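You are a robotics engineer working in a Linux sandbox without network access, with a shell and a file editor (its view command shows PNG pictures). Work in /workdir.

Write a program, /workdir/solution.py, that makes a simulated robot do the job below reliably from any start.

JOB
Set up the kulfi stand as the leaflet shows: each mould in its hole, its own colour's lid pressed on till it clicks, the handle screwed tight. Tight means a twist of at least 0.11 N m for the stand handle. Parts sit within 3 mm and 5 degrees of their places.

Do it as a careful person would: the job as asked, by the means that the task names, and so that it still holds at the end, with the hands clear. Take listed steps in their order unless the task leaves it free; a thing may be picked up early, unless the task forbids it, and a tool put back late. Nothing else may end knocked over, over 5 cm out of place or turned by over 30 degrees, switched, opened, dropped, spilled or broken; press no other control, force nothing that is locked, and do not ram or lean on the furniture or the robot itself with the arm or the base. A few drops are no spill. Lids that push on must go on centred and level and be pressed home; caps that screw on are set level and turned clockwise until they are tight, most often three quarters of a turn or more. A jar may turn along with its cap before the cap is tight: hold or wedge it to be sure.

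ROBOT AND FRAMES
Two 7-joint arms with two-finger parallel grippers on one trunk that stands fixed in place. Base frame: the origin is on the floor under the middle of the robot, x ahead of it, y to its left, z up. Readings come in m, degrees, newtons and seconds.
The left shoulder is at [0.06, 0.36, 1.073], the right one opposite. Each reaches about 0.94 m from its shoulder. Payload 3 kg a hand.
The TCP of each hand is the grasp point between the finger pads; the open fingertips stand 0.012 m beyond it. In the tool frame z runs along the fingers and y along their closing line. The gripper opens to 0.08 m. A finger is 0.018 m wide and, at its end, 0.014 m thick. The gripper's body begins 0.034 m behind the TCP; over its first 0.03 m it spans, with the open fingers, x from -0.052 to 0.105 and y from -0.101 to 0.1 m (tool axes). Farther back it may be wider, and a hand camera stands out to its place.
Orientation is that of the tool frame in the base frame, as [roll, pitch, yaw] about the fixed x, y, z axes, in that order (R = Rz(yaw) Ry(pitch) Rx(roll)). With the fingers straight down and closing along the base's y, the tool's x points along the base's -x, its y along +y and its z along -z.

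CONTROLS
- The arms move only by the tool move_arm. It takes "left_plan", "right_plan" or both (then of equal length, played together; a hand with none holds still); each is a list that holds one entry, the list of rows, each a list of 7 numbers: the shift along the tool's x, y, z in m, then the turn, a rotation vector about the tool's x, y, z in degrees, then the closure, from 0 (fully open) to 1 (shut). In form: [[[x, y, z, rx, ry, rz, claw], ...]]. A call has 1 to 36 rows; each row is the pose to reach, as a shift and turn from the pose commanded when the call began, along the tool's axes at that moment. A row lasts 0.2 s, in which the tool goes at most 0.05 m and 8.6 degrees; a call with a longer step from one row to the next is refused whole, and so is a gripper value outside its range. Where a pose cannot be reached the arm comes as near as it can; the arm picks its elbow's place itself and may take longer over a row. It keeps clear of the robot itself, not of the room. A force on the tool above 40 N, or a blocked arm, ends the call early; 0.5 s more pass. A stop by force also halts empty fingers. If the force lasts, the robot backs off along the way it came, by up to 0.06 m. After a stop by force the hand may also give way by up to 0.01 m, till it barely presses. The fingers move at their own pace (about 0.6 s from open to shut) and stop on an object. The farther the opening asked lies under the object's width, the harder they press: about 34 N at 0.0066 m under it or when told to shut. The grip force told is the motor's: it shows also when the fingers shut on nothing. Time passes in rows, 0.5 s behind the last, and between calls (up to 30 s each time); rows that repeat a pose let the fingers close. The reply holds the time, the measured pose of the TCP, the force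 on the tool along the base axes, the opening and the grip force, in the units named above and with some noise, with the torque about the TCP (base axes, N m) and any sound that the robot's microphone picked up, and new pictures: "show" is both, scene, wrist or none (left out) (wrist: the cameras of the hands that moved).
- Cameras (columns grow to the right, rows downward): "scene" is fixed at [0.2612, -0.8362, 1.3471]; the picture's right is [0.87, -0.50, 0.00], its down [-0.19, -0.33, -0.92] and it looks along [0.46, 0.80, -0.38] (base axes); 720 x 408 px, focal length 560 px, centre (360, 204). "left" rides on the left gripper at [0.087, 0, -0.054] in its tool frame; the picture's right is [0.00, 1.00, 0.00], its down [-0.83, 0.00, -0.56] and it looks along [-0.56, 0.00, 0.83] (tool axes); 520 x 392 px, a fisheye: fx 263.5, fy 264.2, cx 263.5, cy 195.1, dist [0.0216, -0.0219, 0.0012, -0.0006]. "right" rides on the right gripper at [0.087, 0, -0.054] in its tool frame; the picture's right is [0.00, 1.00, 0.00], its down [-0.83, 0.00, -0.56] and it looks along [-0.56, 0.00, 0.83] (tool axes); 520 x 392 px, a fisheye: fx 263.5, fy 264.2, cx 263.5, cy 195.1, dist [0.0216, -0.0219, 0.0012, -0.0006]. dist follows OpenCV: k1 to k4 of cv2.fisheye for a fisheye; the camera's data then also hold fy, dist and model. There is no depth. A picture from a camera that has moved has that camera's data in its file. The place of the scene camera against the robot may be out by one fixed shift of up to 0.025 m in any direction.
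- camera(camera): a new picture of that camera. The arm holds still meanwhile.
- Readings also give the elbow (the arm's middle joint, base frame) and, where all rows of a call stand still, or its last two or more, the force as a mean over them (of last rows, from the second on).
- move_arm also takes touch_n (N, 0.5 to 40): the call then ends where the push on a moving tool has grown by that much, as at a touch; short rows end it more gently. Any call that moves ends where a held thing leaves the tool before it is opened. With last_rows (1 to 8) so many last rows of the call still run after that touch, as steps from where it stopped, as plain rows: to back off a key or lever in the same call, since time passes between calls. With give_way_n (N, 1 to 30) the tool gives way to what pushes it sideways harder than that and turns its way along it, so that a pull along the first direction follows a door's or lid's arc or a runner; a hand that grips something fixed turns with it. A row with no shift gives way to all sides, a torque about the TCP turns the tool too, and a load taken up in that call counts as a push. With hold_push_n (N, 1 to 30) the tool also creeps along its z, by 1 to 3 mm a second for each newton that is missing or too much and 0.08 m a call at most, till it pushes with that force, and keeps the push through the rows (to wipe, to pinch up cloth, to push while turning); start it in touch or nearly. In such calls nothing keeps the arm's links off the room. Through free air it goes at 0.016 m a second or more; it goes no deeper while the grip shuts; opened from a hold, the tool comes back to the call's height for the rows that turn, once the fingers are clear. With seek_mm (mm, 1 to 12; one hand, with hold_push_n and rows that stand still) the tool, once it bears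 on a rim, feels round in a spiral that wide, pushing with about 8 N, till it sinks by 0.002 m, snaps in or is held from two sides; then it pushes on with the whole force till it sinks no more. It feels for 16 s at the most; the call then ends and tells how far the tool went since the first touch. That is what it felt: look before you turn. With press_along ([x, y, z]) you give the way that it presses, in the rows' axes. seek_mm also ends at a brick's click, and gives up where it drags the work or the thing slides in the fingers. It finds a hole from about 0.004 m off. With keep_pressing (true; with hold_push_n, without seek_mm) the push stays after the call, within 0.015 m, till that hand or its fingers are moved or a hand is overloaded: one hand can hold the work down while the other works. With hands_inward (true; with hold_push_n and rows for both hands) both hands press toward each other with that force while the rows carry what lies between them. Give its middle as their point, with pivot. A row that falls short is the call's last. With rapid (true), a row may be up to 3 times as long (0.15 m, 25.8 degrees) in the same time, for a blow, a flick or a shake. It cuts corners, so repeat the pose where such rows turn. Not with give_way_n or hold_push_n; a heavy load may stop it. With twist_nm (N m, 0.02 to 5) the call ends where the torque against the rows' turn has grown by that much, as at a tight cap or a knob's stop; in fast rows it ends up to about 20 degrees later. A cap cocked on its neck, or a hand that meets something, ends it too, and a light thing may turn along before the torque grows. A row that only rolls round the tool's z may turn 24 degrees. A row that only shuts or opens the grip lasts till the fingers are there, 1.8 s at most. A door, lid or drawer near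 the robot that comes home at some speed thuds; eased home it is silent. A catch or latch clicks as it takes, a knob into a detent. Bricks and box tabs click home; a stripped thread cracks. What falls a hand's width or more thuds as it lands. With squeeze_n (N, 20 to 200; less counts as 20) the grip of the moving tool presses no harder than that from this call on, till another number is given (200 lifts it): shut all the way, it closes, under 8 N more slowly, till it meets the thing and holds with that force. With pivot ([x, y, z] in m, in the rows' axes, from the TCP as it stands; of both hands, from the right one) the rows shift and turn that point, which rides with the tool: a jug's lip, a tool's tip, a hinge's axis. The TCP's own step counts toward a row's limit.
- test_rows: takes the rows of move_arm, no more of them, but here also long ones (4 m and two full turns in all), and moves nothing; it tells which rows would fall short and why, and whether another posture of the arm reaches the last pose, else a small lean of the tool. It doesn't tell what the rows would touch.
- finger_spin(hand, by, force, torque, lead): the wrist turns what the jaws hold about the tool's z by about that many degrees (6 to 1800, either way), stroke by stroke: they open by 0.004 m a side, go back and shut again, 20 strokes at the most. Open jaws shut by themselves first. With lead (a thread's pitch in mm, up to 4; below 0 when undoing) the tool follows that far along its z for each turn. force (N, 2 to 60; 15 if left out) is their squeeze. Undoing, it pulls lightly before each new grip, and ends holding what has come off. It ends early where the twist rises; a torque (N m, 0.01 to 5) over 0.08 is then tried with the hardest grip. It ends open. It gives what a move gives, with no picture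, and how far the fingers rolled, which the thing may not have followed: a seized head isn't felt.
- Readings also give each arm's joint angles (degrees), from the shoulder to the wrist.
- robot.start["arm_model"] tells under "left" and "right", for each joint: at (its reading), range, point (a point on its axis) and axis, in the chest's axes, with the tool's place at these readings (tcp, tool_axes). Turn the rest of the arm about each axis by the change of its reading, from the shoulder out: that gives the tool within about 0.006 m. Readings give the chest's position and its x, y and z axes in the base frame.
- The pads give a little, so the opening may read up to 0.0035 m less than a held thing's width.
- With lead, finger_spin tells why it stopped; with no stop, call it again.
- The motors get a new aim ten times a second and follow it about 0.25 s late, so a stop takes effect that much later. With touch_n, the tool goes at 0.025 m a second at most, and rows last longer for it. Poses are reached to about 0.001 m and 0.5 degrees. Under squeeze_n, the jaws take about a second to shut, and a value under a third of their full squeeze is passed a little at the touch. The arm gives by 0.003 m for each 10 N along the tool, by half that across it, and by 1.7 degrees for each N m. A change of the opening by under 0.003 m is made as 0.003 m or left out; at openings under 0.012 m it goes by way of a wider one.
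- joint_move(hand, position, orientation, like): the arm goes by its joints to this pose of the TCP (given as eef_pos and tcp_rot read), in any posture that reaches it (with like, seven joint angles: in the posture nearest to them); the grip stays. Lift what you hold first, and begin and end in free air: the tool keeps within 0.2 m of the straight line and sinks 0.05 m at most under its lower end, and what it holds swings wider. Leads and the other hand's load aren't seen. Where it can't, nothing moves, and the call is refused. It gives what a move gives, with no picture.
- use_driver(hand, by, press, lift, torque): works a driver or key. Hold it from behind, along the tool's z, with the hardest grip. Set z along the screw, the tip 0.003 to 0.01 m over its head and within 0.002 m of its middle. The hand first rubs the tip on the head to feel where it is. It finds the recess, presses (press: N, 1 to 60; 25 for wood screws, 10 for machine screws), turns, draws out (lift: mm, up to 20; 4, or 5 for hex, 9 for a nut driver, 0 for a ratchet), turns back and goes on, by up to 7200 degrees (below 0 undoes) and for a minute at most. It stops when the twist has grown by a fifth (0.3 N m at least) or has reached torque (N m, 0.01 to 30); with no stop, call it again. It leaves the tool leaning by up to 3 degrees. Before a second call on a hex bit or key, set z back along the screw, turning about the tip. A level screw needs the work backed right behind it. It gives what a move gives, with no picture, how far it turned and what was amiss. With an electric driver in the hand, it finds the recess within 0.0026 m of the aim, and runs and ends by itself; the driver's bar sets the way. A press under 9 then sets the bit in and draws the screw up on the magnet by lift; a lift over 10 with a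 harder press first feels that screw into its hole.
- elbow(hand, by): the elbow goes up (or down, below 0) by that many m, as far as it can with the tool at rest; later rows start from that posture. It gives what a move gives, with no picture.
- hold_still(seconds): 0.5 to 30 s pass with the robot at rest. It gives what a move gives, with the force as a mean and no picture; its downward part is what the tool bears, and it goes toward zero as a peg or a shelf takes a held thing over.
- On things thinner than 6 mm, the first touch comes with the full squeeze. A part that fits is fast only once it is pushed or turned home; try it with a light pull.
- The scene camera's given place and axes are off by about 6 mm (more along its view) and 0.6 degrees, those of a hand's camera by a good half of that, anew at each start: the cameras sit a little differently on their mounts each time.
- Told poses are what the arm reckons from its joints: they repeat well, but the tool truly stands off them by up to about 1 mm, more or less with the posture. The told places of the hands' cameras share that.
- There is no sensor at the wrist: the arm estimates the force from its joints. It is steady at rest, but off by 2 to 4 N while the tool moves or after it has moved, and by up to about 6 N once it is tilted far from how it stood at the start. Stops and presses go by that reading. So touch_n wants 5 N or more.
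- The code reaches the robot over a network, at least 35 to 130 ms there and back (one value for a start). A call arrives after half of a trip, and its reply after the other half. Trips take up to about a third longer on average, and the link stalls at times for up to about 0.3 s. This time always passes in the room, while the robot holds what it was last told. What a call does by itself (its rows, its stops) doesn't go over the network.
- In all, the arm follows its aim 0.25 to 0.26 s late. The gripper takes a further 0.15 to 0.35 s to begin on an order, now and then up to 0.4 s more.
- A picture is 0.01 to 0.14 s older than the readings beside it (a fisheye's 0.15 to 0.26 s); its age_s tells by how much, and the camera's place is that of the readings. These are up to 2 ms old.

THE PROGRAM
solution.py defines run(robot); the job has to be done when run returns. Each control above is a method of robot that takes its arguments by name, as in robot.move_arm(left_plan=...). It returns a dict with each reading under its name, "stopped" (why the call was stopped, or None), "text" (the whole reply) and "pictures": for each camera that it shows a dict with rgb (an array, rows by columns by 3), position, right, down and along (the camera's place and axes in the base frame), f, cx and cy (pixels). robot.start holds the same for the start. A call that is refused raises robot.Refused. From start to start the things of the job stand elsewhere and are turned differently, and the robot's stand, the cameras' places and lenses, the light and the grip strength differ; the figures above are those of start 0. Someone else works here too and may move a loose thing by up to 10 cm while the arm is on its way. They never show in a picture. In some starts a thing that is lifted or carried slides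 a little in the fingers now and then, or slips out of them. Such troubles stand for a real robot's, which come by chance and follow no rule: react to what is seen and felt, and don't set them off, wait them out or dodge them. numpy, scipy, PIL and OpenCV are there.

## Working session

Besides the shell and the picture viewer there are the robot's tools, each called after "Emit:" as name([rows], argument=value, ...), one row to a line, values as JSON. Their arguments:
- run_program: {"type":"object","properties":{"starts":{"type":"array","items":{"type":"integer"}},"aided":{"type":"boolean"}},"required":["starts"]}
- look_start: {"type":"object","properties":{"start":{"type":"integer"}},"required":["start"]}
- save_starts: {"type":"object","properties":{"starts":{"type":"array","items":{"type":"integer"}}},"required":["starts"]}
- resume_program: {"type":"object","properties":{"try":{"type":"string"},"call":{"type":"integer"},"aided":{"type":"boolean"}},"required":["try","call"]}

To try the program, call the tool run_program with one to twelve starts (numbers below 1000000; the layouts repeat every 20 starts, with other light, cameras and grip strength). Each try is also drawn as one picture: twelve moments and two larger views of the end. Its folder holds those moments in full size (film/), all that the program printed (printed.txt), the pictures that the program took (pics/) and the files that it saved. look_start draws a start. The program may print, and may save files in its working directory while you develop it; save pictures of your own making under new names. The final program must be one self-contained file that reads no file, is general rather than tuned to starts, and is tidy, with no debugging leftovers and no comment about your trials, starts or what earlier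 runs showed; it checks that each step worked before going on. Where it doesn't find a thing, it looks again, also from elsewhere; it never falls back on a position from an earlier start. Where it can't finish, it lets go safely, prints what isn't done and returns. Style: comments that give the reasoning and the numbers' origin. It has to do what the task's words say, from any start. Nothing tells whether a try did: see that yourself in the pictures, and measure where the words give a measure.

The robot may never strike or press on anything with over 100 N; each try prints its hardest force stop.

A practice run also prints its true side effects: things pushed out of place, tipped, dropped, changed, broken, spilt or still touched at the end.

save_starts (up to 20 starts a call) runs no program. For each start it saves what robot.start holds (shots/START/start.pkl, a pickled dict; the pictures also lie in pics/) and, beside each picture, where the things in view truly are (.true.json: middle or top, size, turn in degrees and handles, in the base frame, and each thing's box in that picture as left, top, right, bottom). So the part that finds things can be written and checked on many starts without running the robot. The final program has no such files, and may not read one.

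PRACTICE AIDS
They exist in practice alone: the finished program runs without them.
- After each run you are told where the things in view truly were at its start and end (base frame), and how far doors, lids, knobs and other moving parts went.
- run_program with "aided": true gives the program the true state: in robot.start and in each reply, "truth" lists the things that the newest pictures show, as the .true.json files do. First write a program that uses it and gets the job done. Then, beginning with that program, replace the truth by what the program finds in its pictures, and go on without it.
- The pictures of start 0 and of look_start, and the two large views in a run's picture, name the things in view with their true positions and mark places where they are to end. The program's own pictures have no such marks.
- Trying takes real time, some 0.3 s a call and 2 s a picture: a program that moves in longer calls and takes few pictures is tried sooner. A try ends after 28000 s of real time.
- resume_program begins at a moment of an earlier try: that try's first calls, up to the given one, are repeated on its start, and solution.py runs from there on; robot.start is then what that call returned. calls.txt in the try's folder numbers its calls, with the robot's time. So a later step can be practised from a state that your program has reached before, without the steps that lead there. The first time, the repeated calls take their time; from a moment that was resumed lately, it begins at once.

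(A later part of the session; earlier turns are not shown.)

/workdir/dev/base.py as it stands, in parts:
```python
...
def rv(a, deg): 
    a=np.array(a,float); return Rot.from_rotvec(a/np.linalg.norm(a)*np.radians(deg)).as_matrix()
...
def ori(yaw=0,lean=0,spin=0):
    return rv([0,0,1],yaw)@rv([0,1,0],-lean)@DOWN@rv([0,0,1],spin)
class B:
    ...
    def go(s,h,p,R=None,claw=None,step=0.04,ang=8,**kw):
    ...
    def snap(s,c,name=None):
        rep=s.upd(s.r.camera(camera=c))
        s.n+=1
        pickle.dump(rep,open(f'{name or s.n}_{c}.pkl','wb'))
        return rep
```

```bash
cd /workdir; cut -c1-330 runs/007_start13/printed.txt
```

```text
roll -60 119.2 [0.6327, -0.0321, 1.0108] -39.9 0.0483 ['ft_force: [2.2, -0.8, 0.3]', 'ft_torque: [0.15, 0.19, -0.21]'] ([0.633, -0.033, 0.98], -97.0, 0, 0.943, 'stand', [0.633, -0.033], -113.0, 'rel', 16.0)
grip right 1 0.031 35.8 [-0.5, -1.5, 0.4] None
roll 0 121.4 [0.6327, -0.0325, 1.0104] -40.1 0.031 ['ft_force: [-0.4, -1.4, 0.4]', 'ft_torque: [0.27, 0.01, -0.06]'] ([0.633, -0.033, 0.98], -97.0, 0, 0.943, 'stand', [0.633, -0.033], -113.0, 'rel', 16.0)
roll 0 122.1 [0.6327, -0.0325, 1.0104] -40.1 0.031 ['ft_force: [-0.4, -1.5, 0.3]', 'ft_torque: [0.28, 0.01, -0.05]'] ([0.633, -0.033, 0.98], -97.0, 0, 0.943, 'stand', [0.633, -0.033], -113.0, 'rel', 16.0)
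roll 0 122.9 [0.6327, -0.0325, 1.0104] -40.1 0.031 ['ft_force: [-0.3, -1.5, 0.4]', 'ft_torque: [0.27, 0.01, -0.05]'] ([0.633, -0.033, 0.98], -97.0, 0, 0.943, 'stand', [0.633, -0.033], -113.0, 'rel', 16.0)
roll 0 123.6 [0.6327, -0.0325, 1.0104] -40.1 0.031 ['ft_force: [-0.4, -1.4, 0.4]', 'ft_torque: [0.27, 0.01, -0.06]'] ([0.633, -0.033, 0.98], -97.0, 0, 0.943, 'stand', [0.633, -0.033], -113.0, 'rel', 16.0)
roll 0 124.3 [0.6327, -0.0325, 1.0104] -40.1 0.031 ['ft_force: [-0.3, -1.4, 0.4]', 'ft_torque: [0.27, 0.01, -0.06]'] ([0.633, -0.033, 0.98], -97.0, 0, 0.943, 'stand', [0.633, -0.033], -113.0, 'rel', 16.0)
roll 60 126.9 [0.6332, -0.0326, 1.0103] -99.9 0.031 ['ft_force: [-1.5, 0.5, 10.5]', 'ft_torque: [-0.07, 0.07, -0.15]'] ([0.633, -0.032, 0.98], -156.0, 0, 0.942, 'stand', [0.633, -0.032], -113.0, 'rel', 317.0)
roll 0 127.6 [0.6332, -0.0326, 1.0103] -99.9 0.031 ['ft_force: [-1.4, 0.8, 10.7]', 'ft_torque: [-0.07, 0.1, -0.16]'] ([0.633, -0.032, 0.98], -156.0, 0, 0.942, 'stand', [0.633, -0.032], -113.0, 'rel', 317.0)
roll 0 128.4 [0.6332, -0.0326, 1.0103] -99.9 0.031 ['ft_force: [-1.4, 0.8, 10.7]', 'ft_torque: [-0.06, 0.08, -0.16]'] ([0.633, -0.032, 0.98], -156.0, 0, 0.942, 'stand', [0.633, -0.032], -113.0, 'rel', 317.0)
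roll 0 129.1 [0.6332, -0.0326, 1.0103] -99.9 0.031 ['ft_force: [-1.5, 0.8, 10.6]', 'ft_torque: [-0.06, 0.08, -0.16]'] ([0.633, -0.032, 0.98], -156.0, 0, 0.942, 'stand', [0.633, -0.032], -113.0, 'rel', 317.0)
roll 0 129.9 [0.6332, -0.0326, 1.0103] -99.9 0.031 ['ft_force: [-1.4, 0.8, 10.6]', 'ft_torque: [-0.06, 0.08, -0.15]'] ([0.633, -0.032, 0.98], -156.0, 0, 0.942, 'stand', [0.633, -0.032], -113.0, 'rel', 317.0)
roll 8 130.8 [0.6333, -0.0325, 1.0102] -108.1 0.031 ['ft_force: [-2.0, -1.0, 17.9]', 'ft_torque: [0.15, 0.08, -0.13]'] ([0.633, -0.032, 0.98], -165.0, 0, 0.942, 'stand', [0.633, -0.032], -113.0, 'rel', 308.0)
roll 8 131.8 [0.6334, -0.0325, 1.0102] -116.2 0.031 ['ft_force: [0.4, 0.1, 12.3]', 'ft_torque: [0.29, 0.19, -0.09]'] ([0.633, -0.032, 0.98], -173.0, 0, 0.942, 'stand', [0.633, -0.032], -113.0, 'rel', 300.0)
roll 8 132.7 [0.6334, -0.0325, 1.0101] -123.9 0.031 ['ft_force: [-1.7, -1.6, 12.9]', 'ft_torque: [0.28, 0.08, -0.02]'] ([0.633, -0.032, 0.98], 180.0, 0, 0.942, 'stand', [0.633, -0.032], -113.0, 'rel', 293.0)
roll 8 133.6 [0.6336, -0.0325, 1.0101] -131.9 0.031 ['ft_force: [-0.9, -1.5, 18.1]', 'ft_torque: [0.2, 0.2, -0.05]'] ([0.633, -0.032, 0.98], 172.0, 0, 0.942, 'stand', [0.633, -0.032], -113.0, 'rel', 285.0)
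roll 8 134.6 [0.6336, -0.0325, 1.0101] -139.6 0.031 ['ft_force: [0.1, -1.5, 11.9]', 'ft_torque: [0.15, 0.35, 0.11]'] ([0.633, -0.032, 0.98], 164.0, 0, 0.942, 'stand', [0.633, -0.032], -113.0, 'rel', 277.0)
roll 8 135.5 [0.6337, -0.0322, 1.01] -147.3 0.0308 ['ft_force: [-1.6, 0.1, 16.0]', 'ft_torque: [-0.12, -0.02, 0.4]'] ([0.633, -0.032, 0.98], 158.0, 0, 0.942, 'stand', [0.633, -0.032], -113.0, 'rel', 271.0)
roll 0 136.3 [0.6337, -0.0322, 1.01] -147.3 0.0308 ['ft_force: [-1.4, 0.1, 16.0]', 'ft_torque: [-0.12, -0.02, 0.39]'] ([0.633, -0.032, 0.98], 158.0, 0, 0.942, 'stand', [0.633, -0.032], -113.0, 'rel', 271.0)
roll 0 137.0 [0.6337, -0.0322, 1.01] -147.4 0.0308 ['ft_force: [-1.3, 0.1, 15.9]', 'ft_torque: [-0.13, -0.01, 0.36]'] ([0.633, -0.032, 0.98], 158.0, 0, 0.942, 'stand', [0.633, -0.032], -113.0, 'rel', 271.0)
roll 0 137.8 [0.6338, -0.0322, 1.01] -147.4 0.0308 ['ft_force: [-1.4, 0.2, 16.0]', 'ft_torque: [-0.11, -0.02, 0.32]'] ([0.633, -0.032, 0.98], 158.0, 0, 0.942, 'stand', [0.633, -0.032], -113.0, 'rel', 271.0)
roll 8 138.7 [0.634, -0.0323, 1.009] -155.1 0.0302 ['ft_force: [-0.2, -0.1, 13.4]', 'ft_torque: [0.18, -0.07, 0.34]'] ([0.633, -0.032, 0.98], 158.0, 0, 0.942, 'stand', [0.633, -0.032], -113.0, 'rel', 271.0)
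roll 8 139.6 [0.6343, -0.0325, 1.0087] -163.3 0.0302 ['ft_force: [-1.0, -0.7, 15.8]', 'ft_torque: [-0.13, 0.08, 0.34]'] ([0.633, -0.032, 0.98], 153.0, 0, 0.942, 'stand', [0.633, -0.032], -119.0, 'rel', 272.0)
roll 8 140.6 [0.6346, -0.0322, 1.0087] -171.2 0.0302 ['ft_force: [-0.7, -0.7, 14.2]', 'ft_torque: [-0.11, -0.09, 0.39]'] ([0.633, -0.032, 0.98], 146.0, 0, 0.942, 'stand', [0.633, -0.032], -126.0, 'rel', 272.0)
roll 8 141.5 [0.6342, -0.0324, 1.0085] -179.3 0.0302 ['ft_force: [0.9, -0.4, 14.2]', 'ft_torque: [0.17, -0.03, 0.47]'] ([0.633, -0.032, 0.98], 138.0, 0, 0.942, 'stand', [0.633, -0.032], -134.0, 'rel', 272.0)
roll 8 142.5 [0.6338, -0.0322, 1.0085] 172.7 0.0302 ['ft_force: [-0.3, 0.3, 15.4]', 'ft_torque: [0.15, 0.03, 0.43]'] ([0.633, -0.032, 0.98], 130.0, 0, 0.942, 'stand', [0.633, -0.032], -141.0, 'rel', 271.0)
roll 8 143.4 [0.634, -0.0324, 1.0084] 165.1 0.0302 ['ft_force: [-2.0, -0.2, 13.5]', 'ft_torque: [0.2, -0.23, 0.44]'] ([0.633, -0.032, 0.98], 123.0, 0, 0.942, 'stand', [0.633, -0.032], -149.0, 'rel', 272.0)
roll 0 144.2 [0.634, -0.0324, 1.0084] 165.1 0.0302 ['ft_force: [-1.8, -0.1, 13.3]', 'ft_torque: [0.21, -0.24, 0.37]'] ([0.633, -0.032, 0.98], 123.0, 0, 0.942, 'stand', [0.633, -0.032], -149.0, 'rel', 272.0)
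roll 0 144.9 [0.6342, -0.0323, 1.0084] 164.8 0.0302 ['ft_force: [-3.6, -1.0, 14.1]', 'ft_torque: [0.08, -0.39, 0.4]'] ([0.633, -0.032, 0.98], 123.0, 0, 0.942, 'stand', [0.633, -0.032], -149.0, 'rel', 272.0)
roll 0 145.6 [0.6342, -0.0323, 1.0084] 164.8 0.0302 ['ft_force: [-3.7, -0.8, 14.2]', 'ft_torque: [0.05, -0.37, 0.38]'] ([0.633, -0.032, 0.98], 123.0, 0, 0.942, 'stand', [0.633, -0.032], -149.0, 'rel', 272.0)
roll 8 146.6 [0.6343, -0.0325, 1.0084] 156.9 0.0304 ['ft_force: [0.3, -1.2, 15.6]', 'ft_torque: [0.18, 0.07, 0.39]'] ([0.633, -0.032, 0.98], 115.0, 0, 0.942, 'stand', [0.633, -0.032], -157.0, 'rel', 272.0)
roll 8 147.5 [0.6336, -0.0324, 1.0084] 148.7 0.0304 ['ft_force: [0.1, -2.3, 13.4]', 'ft_torque: [0.31, 0.12, 0.45]'] ([0.633, -0.032, 0.98], 107.0, 0, 0.942, 'stand', [0.633, -0.032], -165.0, 'rel', 272.0)
roll 8 148.6 [0.6343, -0.0324, 1.0083] 140.9 0.0304 ['ft_force: [0.1, 0.3, 16.4]', 'ft_torque: [0.11, 0.06, 0.44]'] ([0.633, -0.031, 0.98], 100.0, 0, 0.942, 'stand', [0.633, -0.031], -172.0, 'rel', 272.0)
roll 8 149.5 [0.6338, -0.0318, 1.0083] 132.9 0.0304 ['ft_force: [1.2, 0.1, 15.3]', 'ft_torque: [0.29, 0.06, 0.36]'] ([0.633, -0.031, 0.98], 92.0, 0, 0.942, 'stand', [0.633, -0.031], 180.0, 'rel', 272.0)
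roll 8 150.4 [0.6347, -0.0324, 1.0084] 125.0 0.0306 ['ft_force: [1.2, -0.9, 14.6]', 'ft_torque: [-0.07, 0.11, 0.41]'] ([0.634, -0.031, 0.98], 84.0, 0, 0.942, 'stand', [0.634, -0.031], 172.0, 'rel', 272.0)
roll 8 151.5 [0.6343, -0.0322, 1.0084] 116.9 0.0306 ['ft_force: [1.6, 0.8, 16.0]', 'ft_torque: [0.23, 0.21, 0.47]'] ([0.634, -0.031, 0.98], 76.0, 0, 0.942, 'stand', [0.634, -0.031], 164.0, 'rel', 272.0)
roll 0 152.2 [0.6343, -0.0323, 1.0084] 116.8 0.0306 ['ft_force: [1.3, 1.0, 16.5]', 'ft_torque: [0.12, 0.23, 0.47]'] ([0.634, -0.031, 0.98], 76.0, 0, 0.942, 'stand', [0.634, -0.031], 164.0, 'rel', 272.0)
roll 0 153.0 [0.6343, -0.0323, 1.0084] 116.8 0.0306 ['ft_force: [1.4, 0.9, 16.4]', 'ft_torque: [0.13, 0.21, 0.43]'] ([0.634, -0.031, 0.98], 76.0, 0, 0.942, 'stand', [0.634, -0.031], 164.0, 'rel', 272.0)
roll 0 153.7 [0.6343, -0.0323, 1.0084] 116.7 0.0306 ['ft_force: [1.2, 0.9, 16.5]', 'ft_torque: [0.13, 0.21, 0.42]'] ([0.634, -0.031, 0.98], 76.0, 0, 0.942, 'stand', [0.634, -0.031], 164.0, 'rel', 272.0)
roll 8 154.7 [0.6341, -0.0321, 1.0082] 108.9 0.0306 ['ft_force: [2.0, -0.5, 15.5]', 'ft_torque: [0.13, 0.23, 0.31]'] ([0.634, -0.031, 0.98], 68.0, 0, 0.942, 'stand', [0.634, -0.031], 156.0, 'rel', 272.0)
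roll 8 155.6 [0.6341, -0.033, 1.008] 100.9 0.0306 ['ft_force: [0.2, -0.9, 14.4]', 'ft_torque: [0.18, 0.34, 0.3]'] ([0.634, -0.032, 0.98], 60.0, 0, 0.942, 'stand', [0.634, -0.032], 149.0, 'rel', 271.0)
roll 8 156.6 [0.6342, -0.0325, 1.008] 92.9 0.0306 ['ft_force: [0.1, -0.5, 16.9]', 'ft_torque: [0.2, 0.21, 0.48]'] ([0.634, -0.031, 0.98], 53.0, 0, 0.942, 'stand', [0.634, -0.031], 141.0, 'rel', 272.0)
roll 8 157.6 [0.6342, -0.0325, 1.008] 84.9 0.0306 ['ft_force: [-1.1, -2.4, 15.8]', 'ft_torque: [0.29, 0.09, 0.41]'] ([0.634, -0.031, 0.98], 45.0, 0, 0.942, 'stand', [0.634, -0.031], 133.0, 'rel', 272.0)
roll 8 158.5 [0.6341, -0.0329, 1.008] 76.7 0.0306 ['ft_force: [-0.9, 0.4, 14.3]', 'ft_torque: [0.3, 0.09, 0.49]'] ([0.634, -0.031, 0.98], 37.0, 0, 0.942, 'stand', [0.634, -0.032], 125.0, 'rel', 272.0)
roll 8 159.5 [0.6338, -0.033, 1.008] 68.9 0.0306 ['ft_force: [-1.1, -3.1, 15.3]', 'ft_torque: [0.54, 0.08, 0.46]'] ([0.634, -0.032, 0.98], 29.0, 0, 0.942, 'stand', [0.634, -0.032], 117.0, 'rel', 272.0)
roll 0 160.2 [0.6338, -0.033, 1.008] 68.8 0.0306 ['ft_force: [-1.8, -1.8, 15.7]', 'ft_torque: [0.52, 0.12, 0.39]'] ([0.634, -0.032, 0.98], 29.0, 0, 0.942, 'stand', [0.634, -0.032], 117.0, 'rel', 272.0)
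roll 0 161.0 [0.6338, -0.033, 1.008] 68.8 0.0306 ['ft_force: [-2.1, -1.4, 15.8]', 'ft_torque: [0.51, 0.09, 0.37]'] ([0.634, -0.032, 0.98], 29.0, 0, 0.942, 'stand', [0.634, -0.032], 117.0, 'rel', 272.0)
roll 0 161.7 [0.6338, -0.033, 1.0079] 68.7 0.0306 ['ft_force: [-2.1, -1.3, 15.8]', 'ft_torque: [0.5, 0.09, 0.31]'] ([0.634, -0.032, 0.98], 29.0, 0, 0.942, 'stand', [0.634, -0.032], 117.0, 'rel', 272.0)
roll 8 162.6 [0.634, -0.0333, 1.008] 60.5 0.0306 ['ft_force: [-1.6, 0.0, 13.0]', 'ft_torque: [0.29, 0.2, 0.29]'] ([0.634, -0.032, 0.98], 21.0, 0, 0.942, 'stand', [0.634, -0.032], 109.0, 'rel', 272.0)
roll 8 163.6 [0.6334, -0.0345, 1.0082] 53.6 0.0306 ['ft_force: [1.9, -4.8, 16.5]', 'ft_torque: [0.45, 0.22, -0.14]', 'right hand out of reach, approached as far as the arm can: row 2 (row 2: joint 7 at its end (1 is at the shoulder); short by 0.0 m and 2.0 degrees)'] ([0.634, -0.034, 0.98], 14.0, 0, 0.942, 'stand', [0.634, -0.03
```

```bash
cd /workdir && cat > dev/e5.py <<'EOF'
def run(robot):
    b=B(robot)
    st=[t for t in robot.start['truth'] if t['name']=='kulfi stand'][0]; S=np.array(st['centre']); S[2]=0.942
    def reach(h,p,R):
        sh=np.array([0.06,0.36 if h=='left' else -0.36,1.073]); v=p-0.207*R[:,2]-sh; a=v@R[:,2]
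        return np.hypot(np.linalg.norm(v-a*R[:,2])-0.088,a),sh
    def look(h,p,yaw,lean):
        R=ori(yaw,lean); p=np.array(p)
        while reach(h,p,R)[0]>0.70:
            d=(reach(h,p,R)[1]-p)*[1,1,0]; p=p+0.005*d/np.linalg.norm(d)
        b.go(h,p,R); time.sleep(0.2); r=b.snap(h)
        pickle.dump(dict(b.last,hand=h,**r),open(f'{b.n}_{h}.pkl','wb'))
    t0=time.time()
    for h,s in (('left',1),('right',-1)): look(h,S+[-0.06,s*0.3,0.17],0,5)
    for h,s in (('left',1),('right',-1)):
        for yaw,lean,back,up in ((-s*75,12,0.02,0.11),(0,35,0.07,0.15),(0,5,0.0,0.11),(s*60,5,0.0,0.12)):
            look(h,S+rv([0,0,1],yaw)@[-back,0,up],yaw,lean)
        b.go(h,S+[-0.1,s*0.33,0.17],ori(0,5))
    print(time.time()-t0)
EOF
cat dev/base.py dev/e5.py > solution.py
```

```text
(no output)
```

Emit:
run_program(starts=[1,2,12,16], aided=true)

```text
start 1: the program ran to its end; ended at 28 s after 22 calls; force stops 0; side effects: none; picture: runs/008_start1/film.png
truly, at the start (base frame, m): kulfi stand middle [0.741, 0.087, 0.907], turned -82.0 degrees; green kulfi mould middle [0.783, 0.41, 0.882], turned -88.0 degrees; orange kulfi mould middle [0.783, 0.33, 0.882], turned -88.0 degrees; pink kulfi mould middle [0.783, 0.25, 0.882], turned -88.0 degrees; green kulfi mould middle [0.782, -0.17, 0.882], turned -88.0 degrees; orange kulfi mould middle [0.782, -0.25, 0.882], turned -88.0 degrees; pink kulfi mould middle [0.782, -0.09, 0.882], turned -88.0 degrees; green mould lid middle [0.678, 0.25, 0.873], turned 180.0 degrees; orange mould lid middle [0.678, 0.41, 0.873], turned 180.0 degrees; pink mould lid middle [0.678, 0.33, 0.873], turned 180.0 degrees; green mould lid middle [0.678, -0.17, 0.873], turned 180.0 degrees; orange mould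 lid middle [0.678, -0.25, 0.873], turned 180.0 degrees; pink mould lid middle [0.678, -0.09, 0.873], turned 180.0 degrees; stand handle middle [0.714, -0.354, 0.902], turned -153.0 degrees; grey tray middle [0.74, -0.17, 0.866], turned -90.0 degrees; blue tray middle [0.74, 0.33, 0.866], turned -90.0 degrees
truly, at the end (base frame, m): kulfi stand middle [0.741, 0.087, 0.907], turned -82.0 degrees; green kulfi mould middle [0.783, 0.41, 0.882], turned -88.0 degrees; orange kulfi mould middle [0.783, 0.33, 0.882], turned -88.0 degrees; pink kulfi mould middle [0.783, 0.25, 0.882], turned -88.0 degrees; green kulfi mould middle [0.782, -0.17, 0.882], turned -88.0 degrees; orange kulfi mould middle [0.782, -0.25, 0.882], turned -88.0 degrees; pink kulfi mould middle [0.782, -0.09, 0.882], turned -88.0 degrees; green mould lid middle [0.678, 0.25, 0.873], turned 180.0 degrees; orange mould lid middle [0.678, 0.41, 0.873], turned 180.0 degrees; pink mould lid middle [0.678, 0.33, 0.873], turned 180.0 degrees; green mould lid middle [0.678, -0.17, 0.873], turned 180.0 degrees; orange mould lid middle [0.678, -0.25, 0.873], turned 180.0 degrees; pink mould lid middle [0.678, -0.09, 0.873], turned 180.0 degrees; stand handle middle [0.714, -0.354, 0.902], turned -153.0 degrees; grey tray middle [0.74, -0.17, 0.866], turned -90.0 degrees; handle holder middle [0.714, -0.354, 0.869], turned -63.0 degrees
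truly, parts that move: kitchen scale tare button slides from 0 (shut) to 2 (open) mm: -0 at the start, -0 to -0 on the way, -0 at the end
go left [0.681 0.387 1.112] err [-0.6  0.6  0.5] 0.18 stop None q [-2.1, 8.4, -0.5, 102.8, 0.4, 63.9, -2.9] F [-1.1, -0.4, 0.2] w 0.08
go right [ 0.681 -0.213  1.112] err [-0.6  0.4  0.9] 0.29 stop None q [12.6, 11.6, 1.2, 98.4, -1.6, 65.3, 14.2] F [-0.1, 0.2, -1.0] w 0.08
go left [0.7358 0.1063 1.052 ] err [ 0.3 -0.7 -0.3] 0.32 stop None q [5.9, 29.6, 16.0, 82.9, 2.0, 61.8, -56.4] F [-0.8, -0.6, 0.6] w 0.08
go left [0.671 0.087 1.092] err [0.8 0.3 0.9] 0.49 stop None q [27.3, 8.0, -2.6, 116.0, -31.5, 26.6, 49.6] F [0.7, 0.6, -1.0] w 0.08
go left [0.741 0.087 1.052] err [-0.4  0.3 -1.9] 0.62 stop None q [19.6, 32.7, 3.5, 75.9, -3.8, 67.4, 23.8] F [0.8, -0.4, 0.8] w 0.08
go left [0.741 0.087 1.062] err [-0.3  0.   0.3] 0.53 stop None q [27.6, 35.5, -6.6, 69.1, -1.1, 74.8, 82.9] F [0.3, 0.8, -0.5] w 0.08
go left [0.641 0.417 1.112] err [0.8 0.2 1.9] 0.5 stop None q [5.3, 1.9, -11.2, 111.2, 1.0, 61.7, -6.7] F [0.3, -1.1, -1.0] w 0.08
go right [0.7316 0.065  1.052 ] err [ 0.  -0.6  0.8] 0.14 stop None q [21.0, 46.8, 17.1, 55.2, -4.3, 70.5, -42.0] F [1.0, 0.4, -0.7] w 0.08
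go right [0.671 0.087 1.092] err [ 0.3  0.8 -0.1] 0.4 stop None q [47.6, 24.8, -10.1, 91.3, -28.0, 39.5, 57.7] F [0.5, -1.3, 1.2] w 0.08
go right [0.7076 0.0651 1.052 ] err [ 0.2  0.  -0.3] 0.2 stop None q [33.9, 44.1, 0.0, 56.7, -2.8, 75.0, 34.4] F [0.4, 1.2, -1.4] w 0.08
go right [0.6908 0.0541 1.062 ] err [0.2 0.2 0.9] 0.22 stop None q [40.0, 43.2, -9.5, 56.1, 1.5, 81.2, 92.9] F [1.8, 1.7, -1.5] w 0.08
go right [ 0.641 -0.243  1.112] err [ 1.   0.2 -0.9] 0.45 stop None q [21.7, 3.6, -10.4, 109.4, 0.0, 62.0, 11.0] F [1.1, 1.1, -0.9] w 0.08
47.83873176574707

start 2: the program ran to its end; ended at 28 s after 22 calls; force stops 0; side effects: none; picture: runs/008_start2/film.png
truly, at the start (base frame, m): kulfi stand middle [0.62, -0.008, 0.907], turned -86.0 degrees; green kulfi mould middle [0.682, 0.31, 0.882], turned -88.0 degrees; orange kulfi mould middle [0.682, 0.23, 0.882], turned -88.0 degrees; pink kulfi mould middle [0.682, 0.15, 0.882], turned -88.0 degrees; green kulfi mould middle [0.676, -0.262, 0.882], turned -89.0 degrees; orange kulfi mould middle [0.673, -0.342, 0.882], turned -89.0 degrees; pink kulfi mould middle [0.679, -0.182, 0.882], turned -89.0 degrees; green mould lid middle [0.578, 0.15, 0.873], turned 180.0 degrees; orange mould lid middle [0.578, 0.31, 0.873], turned -180.0 degrees; pink mould lid middle [0.578, 0.23, 0.873], turned 180.0 degrees; green mould lid middle [0.572, -0.259, 0.873], turned 178.0 degrees; orange mould lid middle [0.569, -0.339, 0.873], turned 178.0 degrees; pink mould lid middle [0.574, -0.179, 0.873], turned 178.0 degrees; stand handle middle [0.65, -0.441, 0.902], turned -179.0 degrees; grey tray middle [0.634, -0.261, 0.866], turned -92.0 degrees; blue tray middle [0.64, 0.23, 0.866], turned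 -90.0 degrees
truly, at the end (base frame, m): kulfi stand middle [0.62, -0.008, 0.907], turned -86.0 degrees; green kulfi mould middle [0.682, 0.31, 0.882], turned -88.0 degrees; orange kulfi mould middle [0.682, 0.23, 0.882], turned -88.0 degrees; pink kulfi mould middle [0.682, 0.15, 0.882], turned -88.0 degrees; green kulfi mould middle [0.676, -0.262, 0.882], turned -89.0 degrees; orange kulfi mould middle [0.673, -0.342, 0.882], turned -89.0 degrees; pink kulfi mould middle [0.679, -0.182, 0.882], turned -89.0 degrees; green mould lid middle [0.578, 0.15, 0.873], turned 180.0 degrees; orange mould lid middle [0.578, 0.31, 0.873], turned -180.0 degrees; pink mould lid middle [0.578, 0.23, 0.873], turned 180.0 degrees; green mould lid middle [0.572, -0.259, 0.873], turned 178.0 degrees; orange mould lid middle [0.569, -0.339, 0.873], turned 178.0 degrees; pink mould lid middle [0.574, -0.179, 0.873], turned 178.0 degrees; stand handle middle [0.65, -0.441, 0.902], turned -179.0 degrees; grey tray middle [0.634, -0.261, 0.866], turned -92.0 degrees; blue tray middle [0.64, 0.23, 0.866], turned -90.0 degrees
truly, parts that move: kitchen scale tare button slides from 0 (shut) to 2 (open) mm: -0 at the start, -0 to -0 on the way, -0 at the end
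go left [0.56  0.292 1.112] err [ 0.3  0.  -0.4] 0.17 stop None q [4.6, -11.7, 3.2, 126.9, -0.2, 59.9, 7.7] F [0.0, 0.0, 1.4] w 0.08
go right [ 0.56  -0.308  1.112] err [-0.3  0.2  0.1] 0.14 stop None q [3.7, -12.2, 2.3, 127.3, -0.1, 59.8, 6.0] F [-2.7, 0.8, -1.2] w 0.08
go left [0.6148 0.0113 1.052 ] err [ 1.  -0.6  0.5] 0.41 stop None q [17.1, 15.5, 14.5, 104.1, 5.4, 52.0, -47.1] F [-1.3, 1.5, 1.2] w 0.08
go left [ 0.55  -0.008  1.092] err [0.6 0.7 0.3] 0.32 stop None q [29.2, 0.1, 10.4, 123.8, -40.3, 34.4, 69.2] F [2.2, -0.7, 0.0] w 0.08
go left [ 0.62  -0.008  1.052] err [-1.2 -0.6  0.8] 0.38 stop None q [24.0, 20.3, 11.5, 95.2, -7.5, 61.2, 37.9] F [-1.4, 0.6, 1.5] w 0.08
go left [ 0.62  -0.008  1.062] err [ 1.1  0.  -0.7] 0.42 stop None q [31.7, 22.4, 3.4, 89.3, -6.6, 68.8, 97.7] F [-0.8, 0.4, 0.6] w 0.08
go left [0.52  0.322 1.112] err [0.8 0.7 1.3] 0.62 stop None q [16.2, -19.5, -10.4, 134.0, -4.9, 60.5, 8.1] F [1.0, 0.5, 0.6] w 0.08
go right [ 0.6148 -0.0273  1.052 ] err [ 1.3 -0.2 -0.5] 0.43 stop None q [16.6, 14.4, 13.5, 105.3, 6.5, 52.7, -49.4] F [0.2, -0.4, 0.0] w 0.08
go right [ 0.55  -0.008  1.092] err [-1.   0.1  1. ] 0.89 stop None q [25.9, -1.8, 12.3, 126.2, -40.3, 33.0, 69.0] F [0.4, 2.9, -0.5] w 0.08
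go right [ 0.62  -0.008  1.052] err [-0.1  1.   0.6] 0.4 stop None q [21.8, 19.0, 12.5, 97.1, -7.8, 60.7, 37.0] F [-1.6, 1.9, -0.2] w 0.08
go right [ 0.62  -0.008  1.062] err [ 1.1 -0.9 -1. ] 0.31 stop None q [29.3, 20.8, 4.8, 91.8, -7.4, 68.1, 96.8] F [1.0, -0.1, -1.0] w 0.08
go right [ 0.52  -0.338  1.112] err [ 0.2 -1.1 -1.7] 0.59 stop None q [14.0, -19.9, -10.6, 134.8, -4.0, 59.7, 5.3] F [-0.3, 1.3, -0.7] w 0.08
48.07463550567627

start 12: the program ran to its end; ended at 27 s after 22 calls; force stops 0; side effects: none; picture: runs/008_start12/film.png
truly, at the start (base frame, m): kulfi stand middle [0.597, -0.02, 0.907], turned -13.0 degrees; green kulfi mould middle [0.682, 0.31, 0.882], turned -88.0 degrees; orange kulfi mould middle [0.682, 0.23, 0.882], turned -88.0 degrees; pink kulfi mould middle [0.682, 0.15, 0.882], turned -88.0 degrees; green kulfi mould middle [0.682, -0.27, 0.882], turned -88.0 degrees; orange kulfi mould middle [0.682, -0.35, 0.882], turned -88.0 degrees; pink kulfi mould middle [0.682, -0.19, 0.882], turned -88.0 degrees; green mould lid middle [0.578, 0.15, 0.873], turned 180.0 degrees; orange mould lid middle [0.578, 0.31, 0.873], turned -180.0 degrees; pink mould lid middle [0.578, 0.23, 0.873], turned 180.0 degrees; green mould lid middle [0.578, -0.27, 0.873], turned 180.0 degrees; orange mould lid middle [0.578, -0.35, 0.873], turned 180.0 degrees; pink mould lid middle [0.578, -0.19, 0.873], turned -180.0 degrees; stand handle middle [0.629, -0.455, 0.902], turned -176.0 degrees; grey tray middle [0.64, -0.27, 0.866], turned -90.0 degrees; handle holder middle [0.629, -0.455, 0.869], turned -86.0 degrees
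truly, at the end (base frame, m): kulfi stand middle [0.597, -0.02, 0.907], turned -13.0 degrees; green kulfi mould middle [0.682, 0.31, 0.882], turned -88.0 degrees; orange kulfi mould middle [0.682, 0.23, 0.882], turned -88.0 degrees; pink kulfi mould middle [0.682, 0.15, 0.882], turned -88.0 degrees; green kulfi mould middle [0.682, -0.27, 0.882], turned -88.0 degrees; orange kulfi mould middle [0.682, -0.35, 0.882], turned -88.0 degrees; pink kulfi mould middle [0.682, -0.19, 0.882], turned -88.0 degrees; green mould lid middle [0.578, 0.15, 0.873], turned 180.0 degrees; orange mould lid middle [0.578, 0.31, 0.873], turned -180.0 degrees; pink mould lid middle [0.578, 0.23, 0.873], turned 180.0 degrees; green mould lid middle [0.578, -0.27, 0.873], turned 180.0 degrees; orange mould lid middle [0.578, -0.35, 0.873], turned 180.0 degrees; pink mould lid middle [0.578, -0.19, 0.873], turned -180.0 degrees; stand handle middle [0.629, -0.455, 0.902], turned -176.0 degrees; grey tray middle [0.64, -0.27, 0.866], turned -90.0 degrees; handle holder middle [0.629, -0.455, 0.869], turned -86.0 degrees
truly, parts that move: kitchen scale tare button slides from 0 (shut) to 2 (open) mm: -0 at the start, -0 to -0 on the way, -0 at the end
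go left [0.537 0.28  1.112] err [-0.5  0.   0.2] 0.38 stop None q [6.2, -15.4, 3.2, 130.5, 0.3, 60.2, 9.1] F [0.2, -1.0, 0.7] w 0.08
go right [ 0.537 -0.32   1.112] err [0.3 0.  0.2] 0.14 stop None q [3.4, -16.4, 1.4, 131.6, 0.0, 59.7, 4.6] F [0.8, 0.1, 2.2] w 0.08
go left [ 5.918e-01 -7.000e-04  1.052e+00] err [ 1.5 -0.2  0. ] 0.39 stop None q [19.7, 13.3, 13.6, 107.1, 6.0, 51.2, -45.9] F [-0.9, 0.2, -1.1] w 0.08
go left [ 0.527 -0.02   1.092] err [ 0.  -0.2  0.3] 0.49 stop None q [29.3, -1.3, 12.9, 125.1, -40.4, 35.9, 71.9] F [0.9, 0.1, 3.0] w 0.08
go left [ 0.597 -0.02   1.052] err [-0.7  0.  -0.6] 0.38 stop None q [24.6, 18.3, 12.9, 98.3, -8.1, 60.4, 40.6] F [-1.0, -1.0, -0.1] w 0.08
go left [ 0.597 -0.02   1.062] err [ 0.4 -0.1  0.2] 0.1 stop None q [31.8, 20.1, 5.6, 92.6, -7.4, 68.1, 99.8] F [-0.3, -1.0, -0.7] w 0.08
go left [0.497 0.31  1.112] err [ 0.5  0.9 -0.6] 0.38 stop None q [20.0, -24.0, -12.2, 138.1, -6.4, 60.2, 11.3] F [-1.1, -0.8, -0.1] w 0.08
go right [ 0.5918 -0.0393  1.052 ] err [ 0.4 -0.1  0.4] 0.32 stop None q [18.6, 9.7, 11.1, 111.5, 8.3, 51.1, -50.4] F [1.2, -0.1, 1.0] w 0.08
go right [ 0.527 -0.02   1.092] err [ 0.3  0.2 -0.1] 0.52 stop None q [19.5, -6.1, 18.7, 131.0, -38.6, 31.8, 68.0] F [0.9, 0.6, 0.3] w 0.08
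go right [ 0.597 -0.02   1.052] err [-1.1 -0.7 -0.3] 0.64 stop None q [17.9, 14.4, 16.4, 104.1, -7.7, 58.6, 37.1] F [-0.1, -0.4, 1.8] w 0.08
go right [ 0.597 -0.02   1.062] err [-0.1  0.8 -0.5] 0.52 stop None q [25.0, 16.0, 9.8, 98.9, -8.4, 65.8, 98.4] F [0.6, -0.9, -0.6] w 0.08
go right [ 0.497 -0.35   1.112] err [ 1.6 -0.8 -0.5] 0.53 stop None q [11.7, -23.8, -9.6, 138.1, -4.3, 60.6, 4.3] F [-0.3, 1.8, 1.1] w 0.08
45.27708911895752

start 16: the program ran to its end; ended at 30 s after 22 calls; force stops 0; side effects: none; picture: runs/008_start16/film.png
truly, at the start (base frame, m): kulfi stand middle [0.699, -0.136, 0.907], turned -93.0 degrees; green kulfi mould middle [0.727, 0.211, 0.882], turned -88.0 degrees; orange kulfi mould middle [0.726, 0.131, 0.882], turned -88.0 degrees; pink kulfi mould middle [0.725, 0.051, 0.882], turned -88.0 degrees; green kulfi mould middle [0.715, -0.375, 0.882], turned -88.0 degrees; orange kulfi mould middle [0.715, -0.455, 0.882], turned -88.0 degrees; pink kulfi mould middle [0.715, -0.295, 0.882], turned -88.0 degrees; green mould lid middle [0.62, 0.053, 0.873], turned 179.0 degrees; orange mould lid middle [0.623, 0.213, 0.873], turned 179.0 degrees; pink mould lid middle [0.621, 0.133, 0.873], turned 179.0 degrees; green mould lid middle [0.611, -0.375, 0.873], turned 180.0 degrees; orange mould lid middle [0.611, -0.455, 0.873], turned 180.0 degrees; pink mould lid middle [0.611, -0.295, 0.873], turned 180.0 degrees; stand handle middle [0.694, -0.565, 0.902], turned -167.0 degrees; grey tray middle [0.673, -0.375, 0.866], turned -90.0 degrees; potato middle [0.66, 0.59, 0.886], turned -180.0 degrees
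truly, at the end (base frame, m): kulfi stand middle [0.699, -0.136, 0.907], turned -93.0 degrees; green kulfi mould middle [0.727, 0.211, 0.882], turned -88.0 degrees; orange kulfi mould middle [0.726, 0.131, 0.882], turned -88.0 degrees; pink kulfi mould middle [0.725, 0.051, 0.882], turned -88.0 degrees; green kulfi mould middle [0.715, -0.375, 0.882], turned -88.0 degrees; orange kulfi mould middle [0.715, -0.455, 0.882], turned -88.0 degrees; pink kulfi mould middle [0.715, -0.295, 0.882], turned -88.0 degrees; green mould lid middle [0.62, 0.053, 0.873], turned 179.0 degrees; orange mould lid middle [0.623, 0.213, 0.873], turned 179.0 degrees; pink mould lid middle [0.621, 0.133, 0.873], turned 179.0 degrees; green mould lid middle [0.611, -0.375, 0.873], turned 180.0 degrees; orange mould lid middle [0.611, -0.455, 0.873], turned 180.0 degrees; pink mould lid middle [0.611, -0.295, 0.873], turned 180.0 degrees; stand handle middle [0.694, -0.565, 0.902], turned -167.0 degrees; blue tray middle [0.683, 0.132, 0.866], turned -91.0 degrees; grey tray middle [0.673, -0.375, 0.866], turned -90.0 degrees
truly, parts that move: kitchen scale tare button slides from 0 (shut) to 2 (open) mm: -0 at the start, -0 to -0 on the way, -0 at the end
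go left [0.639 0.164 1.112] err [-0.3  0.1  0.1] 0.31 stop None q [-10.2, 7.9, 31.0, 105.0, -6.7, 63.7, 23.3] F [-2.4, 1.0, -0.8] w 0.0801
go right [ 0.639 -0.436  1.112] err [ 0.4 -0.4  0. ] 0.38 stop None q [-4.5, 2.2, -3.3, 110.9, 1.0, 62.2, -8.4] F [0.9, 0.0, 0.6] w 0.0801
go left [ 0.6938 -0.1167  1.052 ] err [ 0.7 -0.4 -0.2] 0.22 stop None q [13.8, 51.0, 40.3, 56.3, -24.7, 71.5, -29.7] F [-0.5, 3.9, 0.8] w 0.0801
go left [ 0.629 -0.136  1.092] err [-1.   0.2 -0.1] 0.47 stop None q [29.3, 25.9, 19.0, 89.3, -45.1, 48.0, 70.7] F [-1.9, 1.4, 0.6] w 0.0801
go left [ 0.6714 -0.1145  1.052 ] err [-0.1 -0.3  0.1] 0.43 stop None q [25.0, 46.8, 24.9, 55.2, -21.6, 78.0, 45.8] F [-1.7, 2.4, 0.6] w 0.0801
go left [ 0.6556 -0.1023  1.062 ] err [-0.5  0.3 -0.8] 0.47 stop None q [31.0, 44.0, 14.6, 55.4, -15.3, 83.0, 104.2] F [-0.1, 2.1, -1.7] w 0.0801
go left [0.599 0.194 1.112] err [ 1.2  0.2 -0.2] 0.47 stop None q [-0.8, -1.3, 18.1, 115.1, -1.0, 61.4, 17.3] F [-1.6, -0.3, -1.2] w 0.0801
go right [ 0.6938 -0.1553  1.052 ] err [1.2 1.1 1.2] 0.23 stop None q [4.9, 18.7, 12.1, 98.5, 7.7, 57.2, -62.5] F [-0.1, -0.8, -1.0] w 0.0801
go right [ 0.629 -0.136  1.092] err [-0.1 -1.3 -0.7] 0.67 stop None q [13.7, -1.5, 7.8, 128.3, -33.3, 23.2, 49.1] F [1.2, 0.0, -0.2] w 0.0801
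go right [ 0.699 -0.136  1.052] err [-0.4  0.5  0. ] 0.55 stop None q [11.8, 21.1, 9.2, 94.0, -5.4, 60.7, 22.3] F [0.7, -0.6, -1.0] w 0.0801
go right [ 0.699 -0.136  1.062] err [ 0.1  0.8 -0.1] 0.37 stop None q [20.1, 22.9, 0.6, 88.8, -5.3, 67.5, 82.9] F [1.1, -0.7, -1.1] w 0.0801
go right [ 0.599 -0.466  1.112] err [1.7 0.  1.3] 0.32 stop None q [-0.8, -3.8, -10.4, 117.9, 0.3, 61.1, -11.5] F [0.2, -1.3, -0.3] w 0.0801
49.32929825782776
```

```bash
cd /workdir; ls -d runs/*; for d in runs/00[89]* runs/01*; do tail -n 1 $d/printed.txt; stat -c '%y' $d/calls.txt; done; cut -c1-200 runs/008*/printed.txt
```

```text
runs/002_start13
runs/003_start13
runs/004_start0
runs/005_start13
runs/006_start13
runs/007_start13
runs/008_start1
runs/008_start12
runs/008_start16
runs/008_start2
47.83873176574707
1970-01-01 00:00:00.000000000 +0000
45.27708911895752
1970-01-01 00:00:00.000000000 +0000
49.32929825782776
1970-01-01 00:00:00.000000000 +0000
48.07463550567627
1970-01-01 00:00:00.000000000 +0000
go left [0.681 0.387 1.112] err [-0.6  0.6  0.5] 0.18 stop None q [-2.1, 8.4, -0.5, 102.8, 0.4, 63.9, -2.9] F [-1.1, -0.4, 0.2] w 0.08
go right [ 0.681 -0.213  1.112] err [-0.6  0.4  0.9] 0.29 stop None q [12.6, 11.6, 1.2, 98.4, -1.6, 65.3, 14.2] F [-0.1, 0.2, -1.0] w 0.08
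go left [0.7358 0.1063 1.052 ] err [ 0.3 -0.7 -0.3] 0.32 stop None q [5.9, 29.6, 16.0, 82.9, 2.0, 61.8, -56.4] F [-0.8, -0.6, 0.6] w 0.08
go left [0.671 0.087 1.092] err [0.8 0.3 0.9] 0.49 stop None q [27.3, 8.0, -2.6, 116.0, -31.5, 26.6, 49.6] F [0.7, 0.6, -1.0] w 0.08
go left [0.741 0.087 1.052] err [-0.4  0.3 -1.9] 0.62 stop None q [19.6, 32.7, 3.5, 75.9, -3.8, 67.4, 23.8] F [0.8, -0.4, 0.8] w 0.08
go left [0.741 0.087 1.062] err [-0.3  0.   0.3] 0.53 stop None q [27.6, 35.5, -6.6, 69.1, -1.1, 74.8, 82.9] F [0.3, 0.8, -0.5] w 0.08
go left [0.641 0.417 1.112] err [0.8 0.2 1.9] 0.5 stop None q [5.3, 1.9, -11.2, 111.2, 1.0, 61.7, -6.7] F [0.3, -1.1, -1.0] w 0.08
go right [0.7316 0.065  1.052 ] err [ 0.  -0.6  0.8] 0.14 stop None q [21.0, 46.8, 17.1, 55.2, -4.3, 70.5, -42.0] F [1.0, 0.4, -0.7] w 0.08
go right [0.671 0.087 1.092] err [ 0.3  0.8 -0.1] 0.4 stop None q [47.6, 24.8, -10.1, 91.3, -28.0, 39.5, 57.7] F [0.5, -1.3, 1.2] w 0.08
go right [0.7076 0.0651 1.052 ] err [ 0.2  0.  -0.3] 0.2 stop None q [33.9, 44.1, 0.0, 56.7, -2.8, 75.0, 34.4] F [0.4, 1.2, -1.4] w 0.08
go right [0.6908 0.0541 1.062 ] err [0.2 0.2 0.9] 0.22 stop None q [40.0, 43.2, -9.5, 56.1, 1.5, 81.2, 92.9] F [1.8, 1.7, -1.5] w 0.08
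go right [ 0.641 -0.243  1.112] err [ 1.   0.2 -0.9] 0.45 stop None q [21.7, 3.6, -10.4, 109.4, 0.0, 62.0, 11.0] F [1.1, 1.1, -0.9] w 0.08
47.83873176574707
go left [0.537 0.28  1.112] err [-0.5  0.   0.2] 0.38 stop None q [6.2, -15.4, 3.2, 130.5, 0.3, 60.2, 9.1] F [0.2, -1.0, 0.7] w 0.08
go right [ 0.537 -0.32   1.112] err [0.3 0.  0.2] 0.14 stop None q [3.4, -16.4, 1.4, 131.6, 0.0, 59.7, 4.6] F [0.8, 0.1, 2.2] w 0.08
go left [ 5.918e-01 -7.000e-04  1.052e+00] err [ 1.5 -0.2  0. ] 0.39 stop None q [19.7, 13.3, 13.6, 107.1, 6.0, 51.2, -45.9] F [-0.9, 0.2, -1.1] w 0.08
go left [ 0.527 -0.02   1.092] err [ 0.  -0.2  0.3] 0.49 stop None q [29.3, -1.3, 12.9, 125.1, -40.4, 35.9, 71.9] F [0.9, 0.1, 3.0] w 0.08
go left [ 0.597 -0.02   1.052] err [-0.7  0.  -0.6] 0.38 stop None q [24.6, 18.3, 12.9, 98.3, -8.1, 60.4, 40.6] F [-1.0, -1.0, -0.1] w 0.08
go left [ 0.597 -0.02   1.062] err [ 0.4 -0.1  0.2] 0.1 stop None q [31.8, 20.1, 5.6, 92.6, -7.4, 68.1, 99.8] F [-0.3, -1.0, -0.7] w 0.08
go left [0.497 0.31  1.112] err [ 0.5  0.9 -0.6] 0.38 stop None q [20.0, -24.0, -12.2, 138.1, -6.4, 60.2, 11.3] F [-1.1, -0.8, -0.1] w 0.08
go right [ 0.5918 -0.0393  1.052 ] err [ 0.4 -0.1  0.4] 0.32 stop None q [18.6, 9.7, 11.1, 111.5, 8.3, 51.1, -50.4] F [1.2, -0.1, 1.0] w 0.08
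go right [ 0.527 -0.02   1.092] err [ 0.3  0.2 -0.1] 0.52 stop None q [19.5, -6.1, 18.7, 131.0, -38.6, 31.8, 68.0] F [0.9, 0.6, 0.3] w 0.08
go right [ 0.597 -0.02   1.052] err [-1.1 -0.7 -0.3] 0.64 stop None q [17.9, 14.4, 16.4, 104.1, -7.7, 58.6, 37.1] F [-0.1, -0.4, 1.8] w 0.08
go right [ 0.597 -0.02   1.062] err [-0.1  0.8 -0.5] 0.52 stop None q [25.0, 16.0, 9.8, 98.9, -8.4, 65.8, 98.4] F [0.6, -0.9, -0.6] w 0.08
go right [ 0.497 -0.35   1.112] err [ 1.6 -0.8 -0.5] 0.53 stop None q [11.7, -23.8, -9.6, 138.1, -4.3, 60.6, 4.3] F [-0.3, 1.8, 1.1] w 0.08
45.27708911895752
go left [0.639 0.164 1.112] err [-0.3  0.1  0.1] 0.31 stop None q [-10.2, 7.9, 31.0, 105.0, -6.7, 63.7, 23.3] F [-2.4, 1.0, -0.8] w 0.0801
go right [ 0.639 -0.436  1.112] err [ 0.4 -0.4  0. ] 0.38 stop None q [-4.5, 2.2, -3.3, 110.9, 1.0, 62.2, -8.4] F [0.9, 0.0, 0.6] w 0.0801
go left [ 0.6938 -0.1167  1.052 ] err [ 0.7 -0.4 -0.2] 0.22 stop None q [13.8, 51.0, 40.3, 56.3, -24.7, 71.5, -29.7] F [-0.5, 3.9, 0.8] w 0.0801
go left [ 0.629 -0.136  1.092] err [-1.   0.2 -0.1] 0.47 stop None q [29.3, 25.9, 19.0, 89.3, -45.1, 48.0, 70.7] F [-1.9, 1.4, 0.6] w 0.0801
go left [ 0.6714 -0.1145  1.052 ] err [-0.1 -0.3  0.1] 0.43 stop None q [25.0, 46.8, 24.9, 55.2, -21.6, 78.0, 45.8] F [-1.7, 2.4, 0.6] w 0.0801
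go left [ 0.6556 -0.1023  1.062 ] err [-0.5  0.3 -0.8] 0.47 stop None q [31.0, 44.0, 14.6, 55.4, -15.3, 83.0, 104.2] F [-0.1, 2.1, -1.7] w 0.0801
go left [0.599 0.194 1.112] err [ 1.2  0.2 -0.2] 0.47 stop None q [-0.8, -1.3, 18.1, 115.1, -1.0, 61.4, 17.3] F [-1.6, -0.3, -1.2] w 0.0801
go right [ 0.6938 -0.1553  1.052 ] err [1.2 1.1 1.2] 0.23 stop None q [4.9, 18.7, 12.1, 98.5, 7.7, 57.2, -62.5] F [-0.1, -0.8, -1.0] w 0.0801
go right [ 0.629 -0.136  1.092] err [-0.1 -1.3 -0.7] 0.67 stop None q [13.7, -1.5, 7.8, 128.3, -33.3, 23.2, 49.1] F [1.2, 0.0, -0.2] w 0.0801
go right [ 0.699 -0.136  1.052] err [-0.4  0.5  0. ] 0.55 stop None q [11.8, 21.1, 9.2, 94.0, -5.4, 60.7, 22.3] F [0.7, -0.6, -1.0] w 0.0801
go right [ 0.699 -0.136  1.062] err [ 0.1  0.8 -0.1] 0.37 stop None q [20.1, 22.9, 0.6, 88.8, -5.3, 67.5, 82.9] F [1.1, -0.7, -1.1] w 0.0801
go right [ 0.599 -0.466  1.112] err [1.7 0.  1.3] 0.32 stop None q [-0.8, -3.8, -10.4, 117.9, 0.3, 61.1, -11.5] F [0.2, -1.3, -0.3] w 0.0801
49.32929825782776
go left [0.56  0.292 1.112] err [ 0.3  0.  -0.4] 0.17 stop None q [4.6, -11.7, 3.2, 126.9, -0.2, 59.9, 7.7] F [0.0, 0.0, 1.4] w 0.08
go right [ 0.56  -0.308  1.112] err [-0.3  0.2  0.1] 0.14 stop None q [3.7, -12.2, 2.3, 127.3, -0.1, 59.8, 6.0] F [-2.7, 0.8, -1.2] w 0.08
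go left [0.6148 0.0113 1.052 ] err [ 1.  -0.6  0.5] 0.41 stop None q [17.1, 15.5, 14.5, 104.1, 5.4, 52.0, -47.1] F [-1.3, 1.5, 1.2] w 0.08
go left [ 0.55  -0.008  1.092] err [0.6 0.7 0.3] 0.32 stop None q [29.2, 0.1, 10.4, 123.8, -40.3, 34.4, 69.2] F [2.2, -0.7, 0.0] w 0.08
go left [ 0.62  -0.008  1.052] err [-1.2 -0.6  0.8] 0.38 stop None q [24.0, 20.3, 11.5, 95.2, -7.5, 61.2, 37.9] F [-1.4, 0.6, 1.5] w 0.08
go left [ 0.62  -0.008  1.062] err [ 1.1  0.  -0.7] 0.42 stop None q [31.7, 22.4, 3.4, 89.3, -6.6, 68.8, 97.7] F [-0.8, 0.4, 0.6] w 0.08
go left [0.52  0.322 1.112] err [0.8 0.7 1.3] 0.62 stop None q [16.2, -19.5, -10.4, 134.0, -4.9, 60.5, 8.1] F [1.0, 0.5, 0.6] w 0.08
go right [ 0.6148 -0.0273  1.052 ] err [ 1.3 -0.2 -0.5] 0.43 stop None q [16.6, 14.4, 13.5, 105.3, 6.5, 52.7, -49.4] F [0.2, -0.4, 0.0] w 0.08
go right [ 0.55  -0.008  1.092] err [-1.   0.1  1. ] 0.89 stop None q [25.9, -1.8, 12.3, 126.2, -40.3, 33.0, 69.0] F [0.4, 2.9, -0.5] w 0.08
go right [ 0.62  -0.008  1.052] err [-0.1  1.   0.6] 0.4 stop None q [21.8, 19.0, 12.5, 97.1, -7.8, 60.7, 37.0] F [-1.6, 1.9, -0.2] w 0.08
go right [ 0.62  -0.008  1.062] err [ 1.1 -0.9 -1. ] 0.31 stop None q [29.3, 20.8, 4.8, 91.8, -7.4, 68.1, 96.8] F [1.0, -0.1, -1.0] w 0.08
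go right [ 0.52  -0.338  1.112] err [ 0.2 -1.1 -1.7] 0.59 stop None q [14.0, -19.9, -10.6, 134.8, -4.0, 59.7, 5.3] F [-0.3, 1.3, -0.7] w 0.08
48.07463550567627tail: cannot open 'runs/01*/printed.txt' for reading: No such file or directory
stat: cannot statx 'runs/01*/calls.txt': No such file or directory
```

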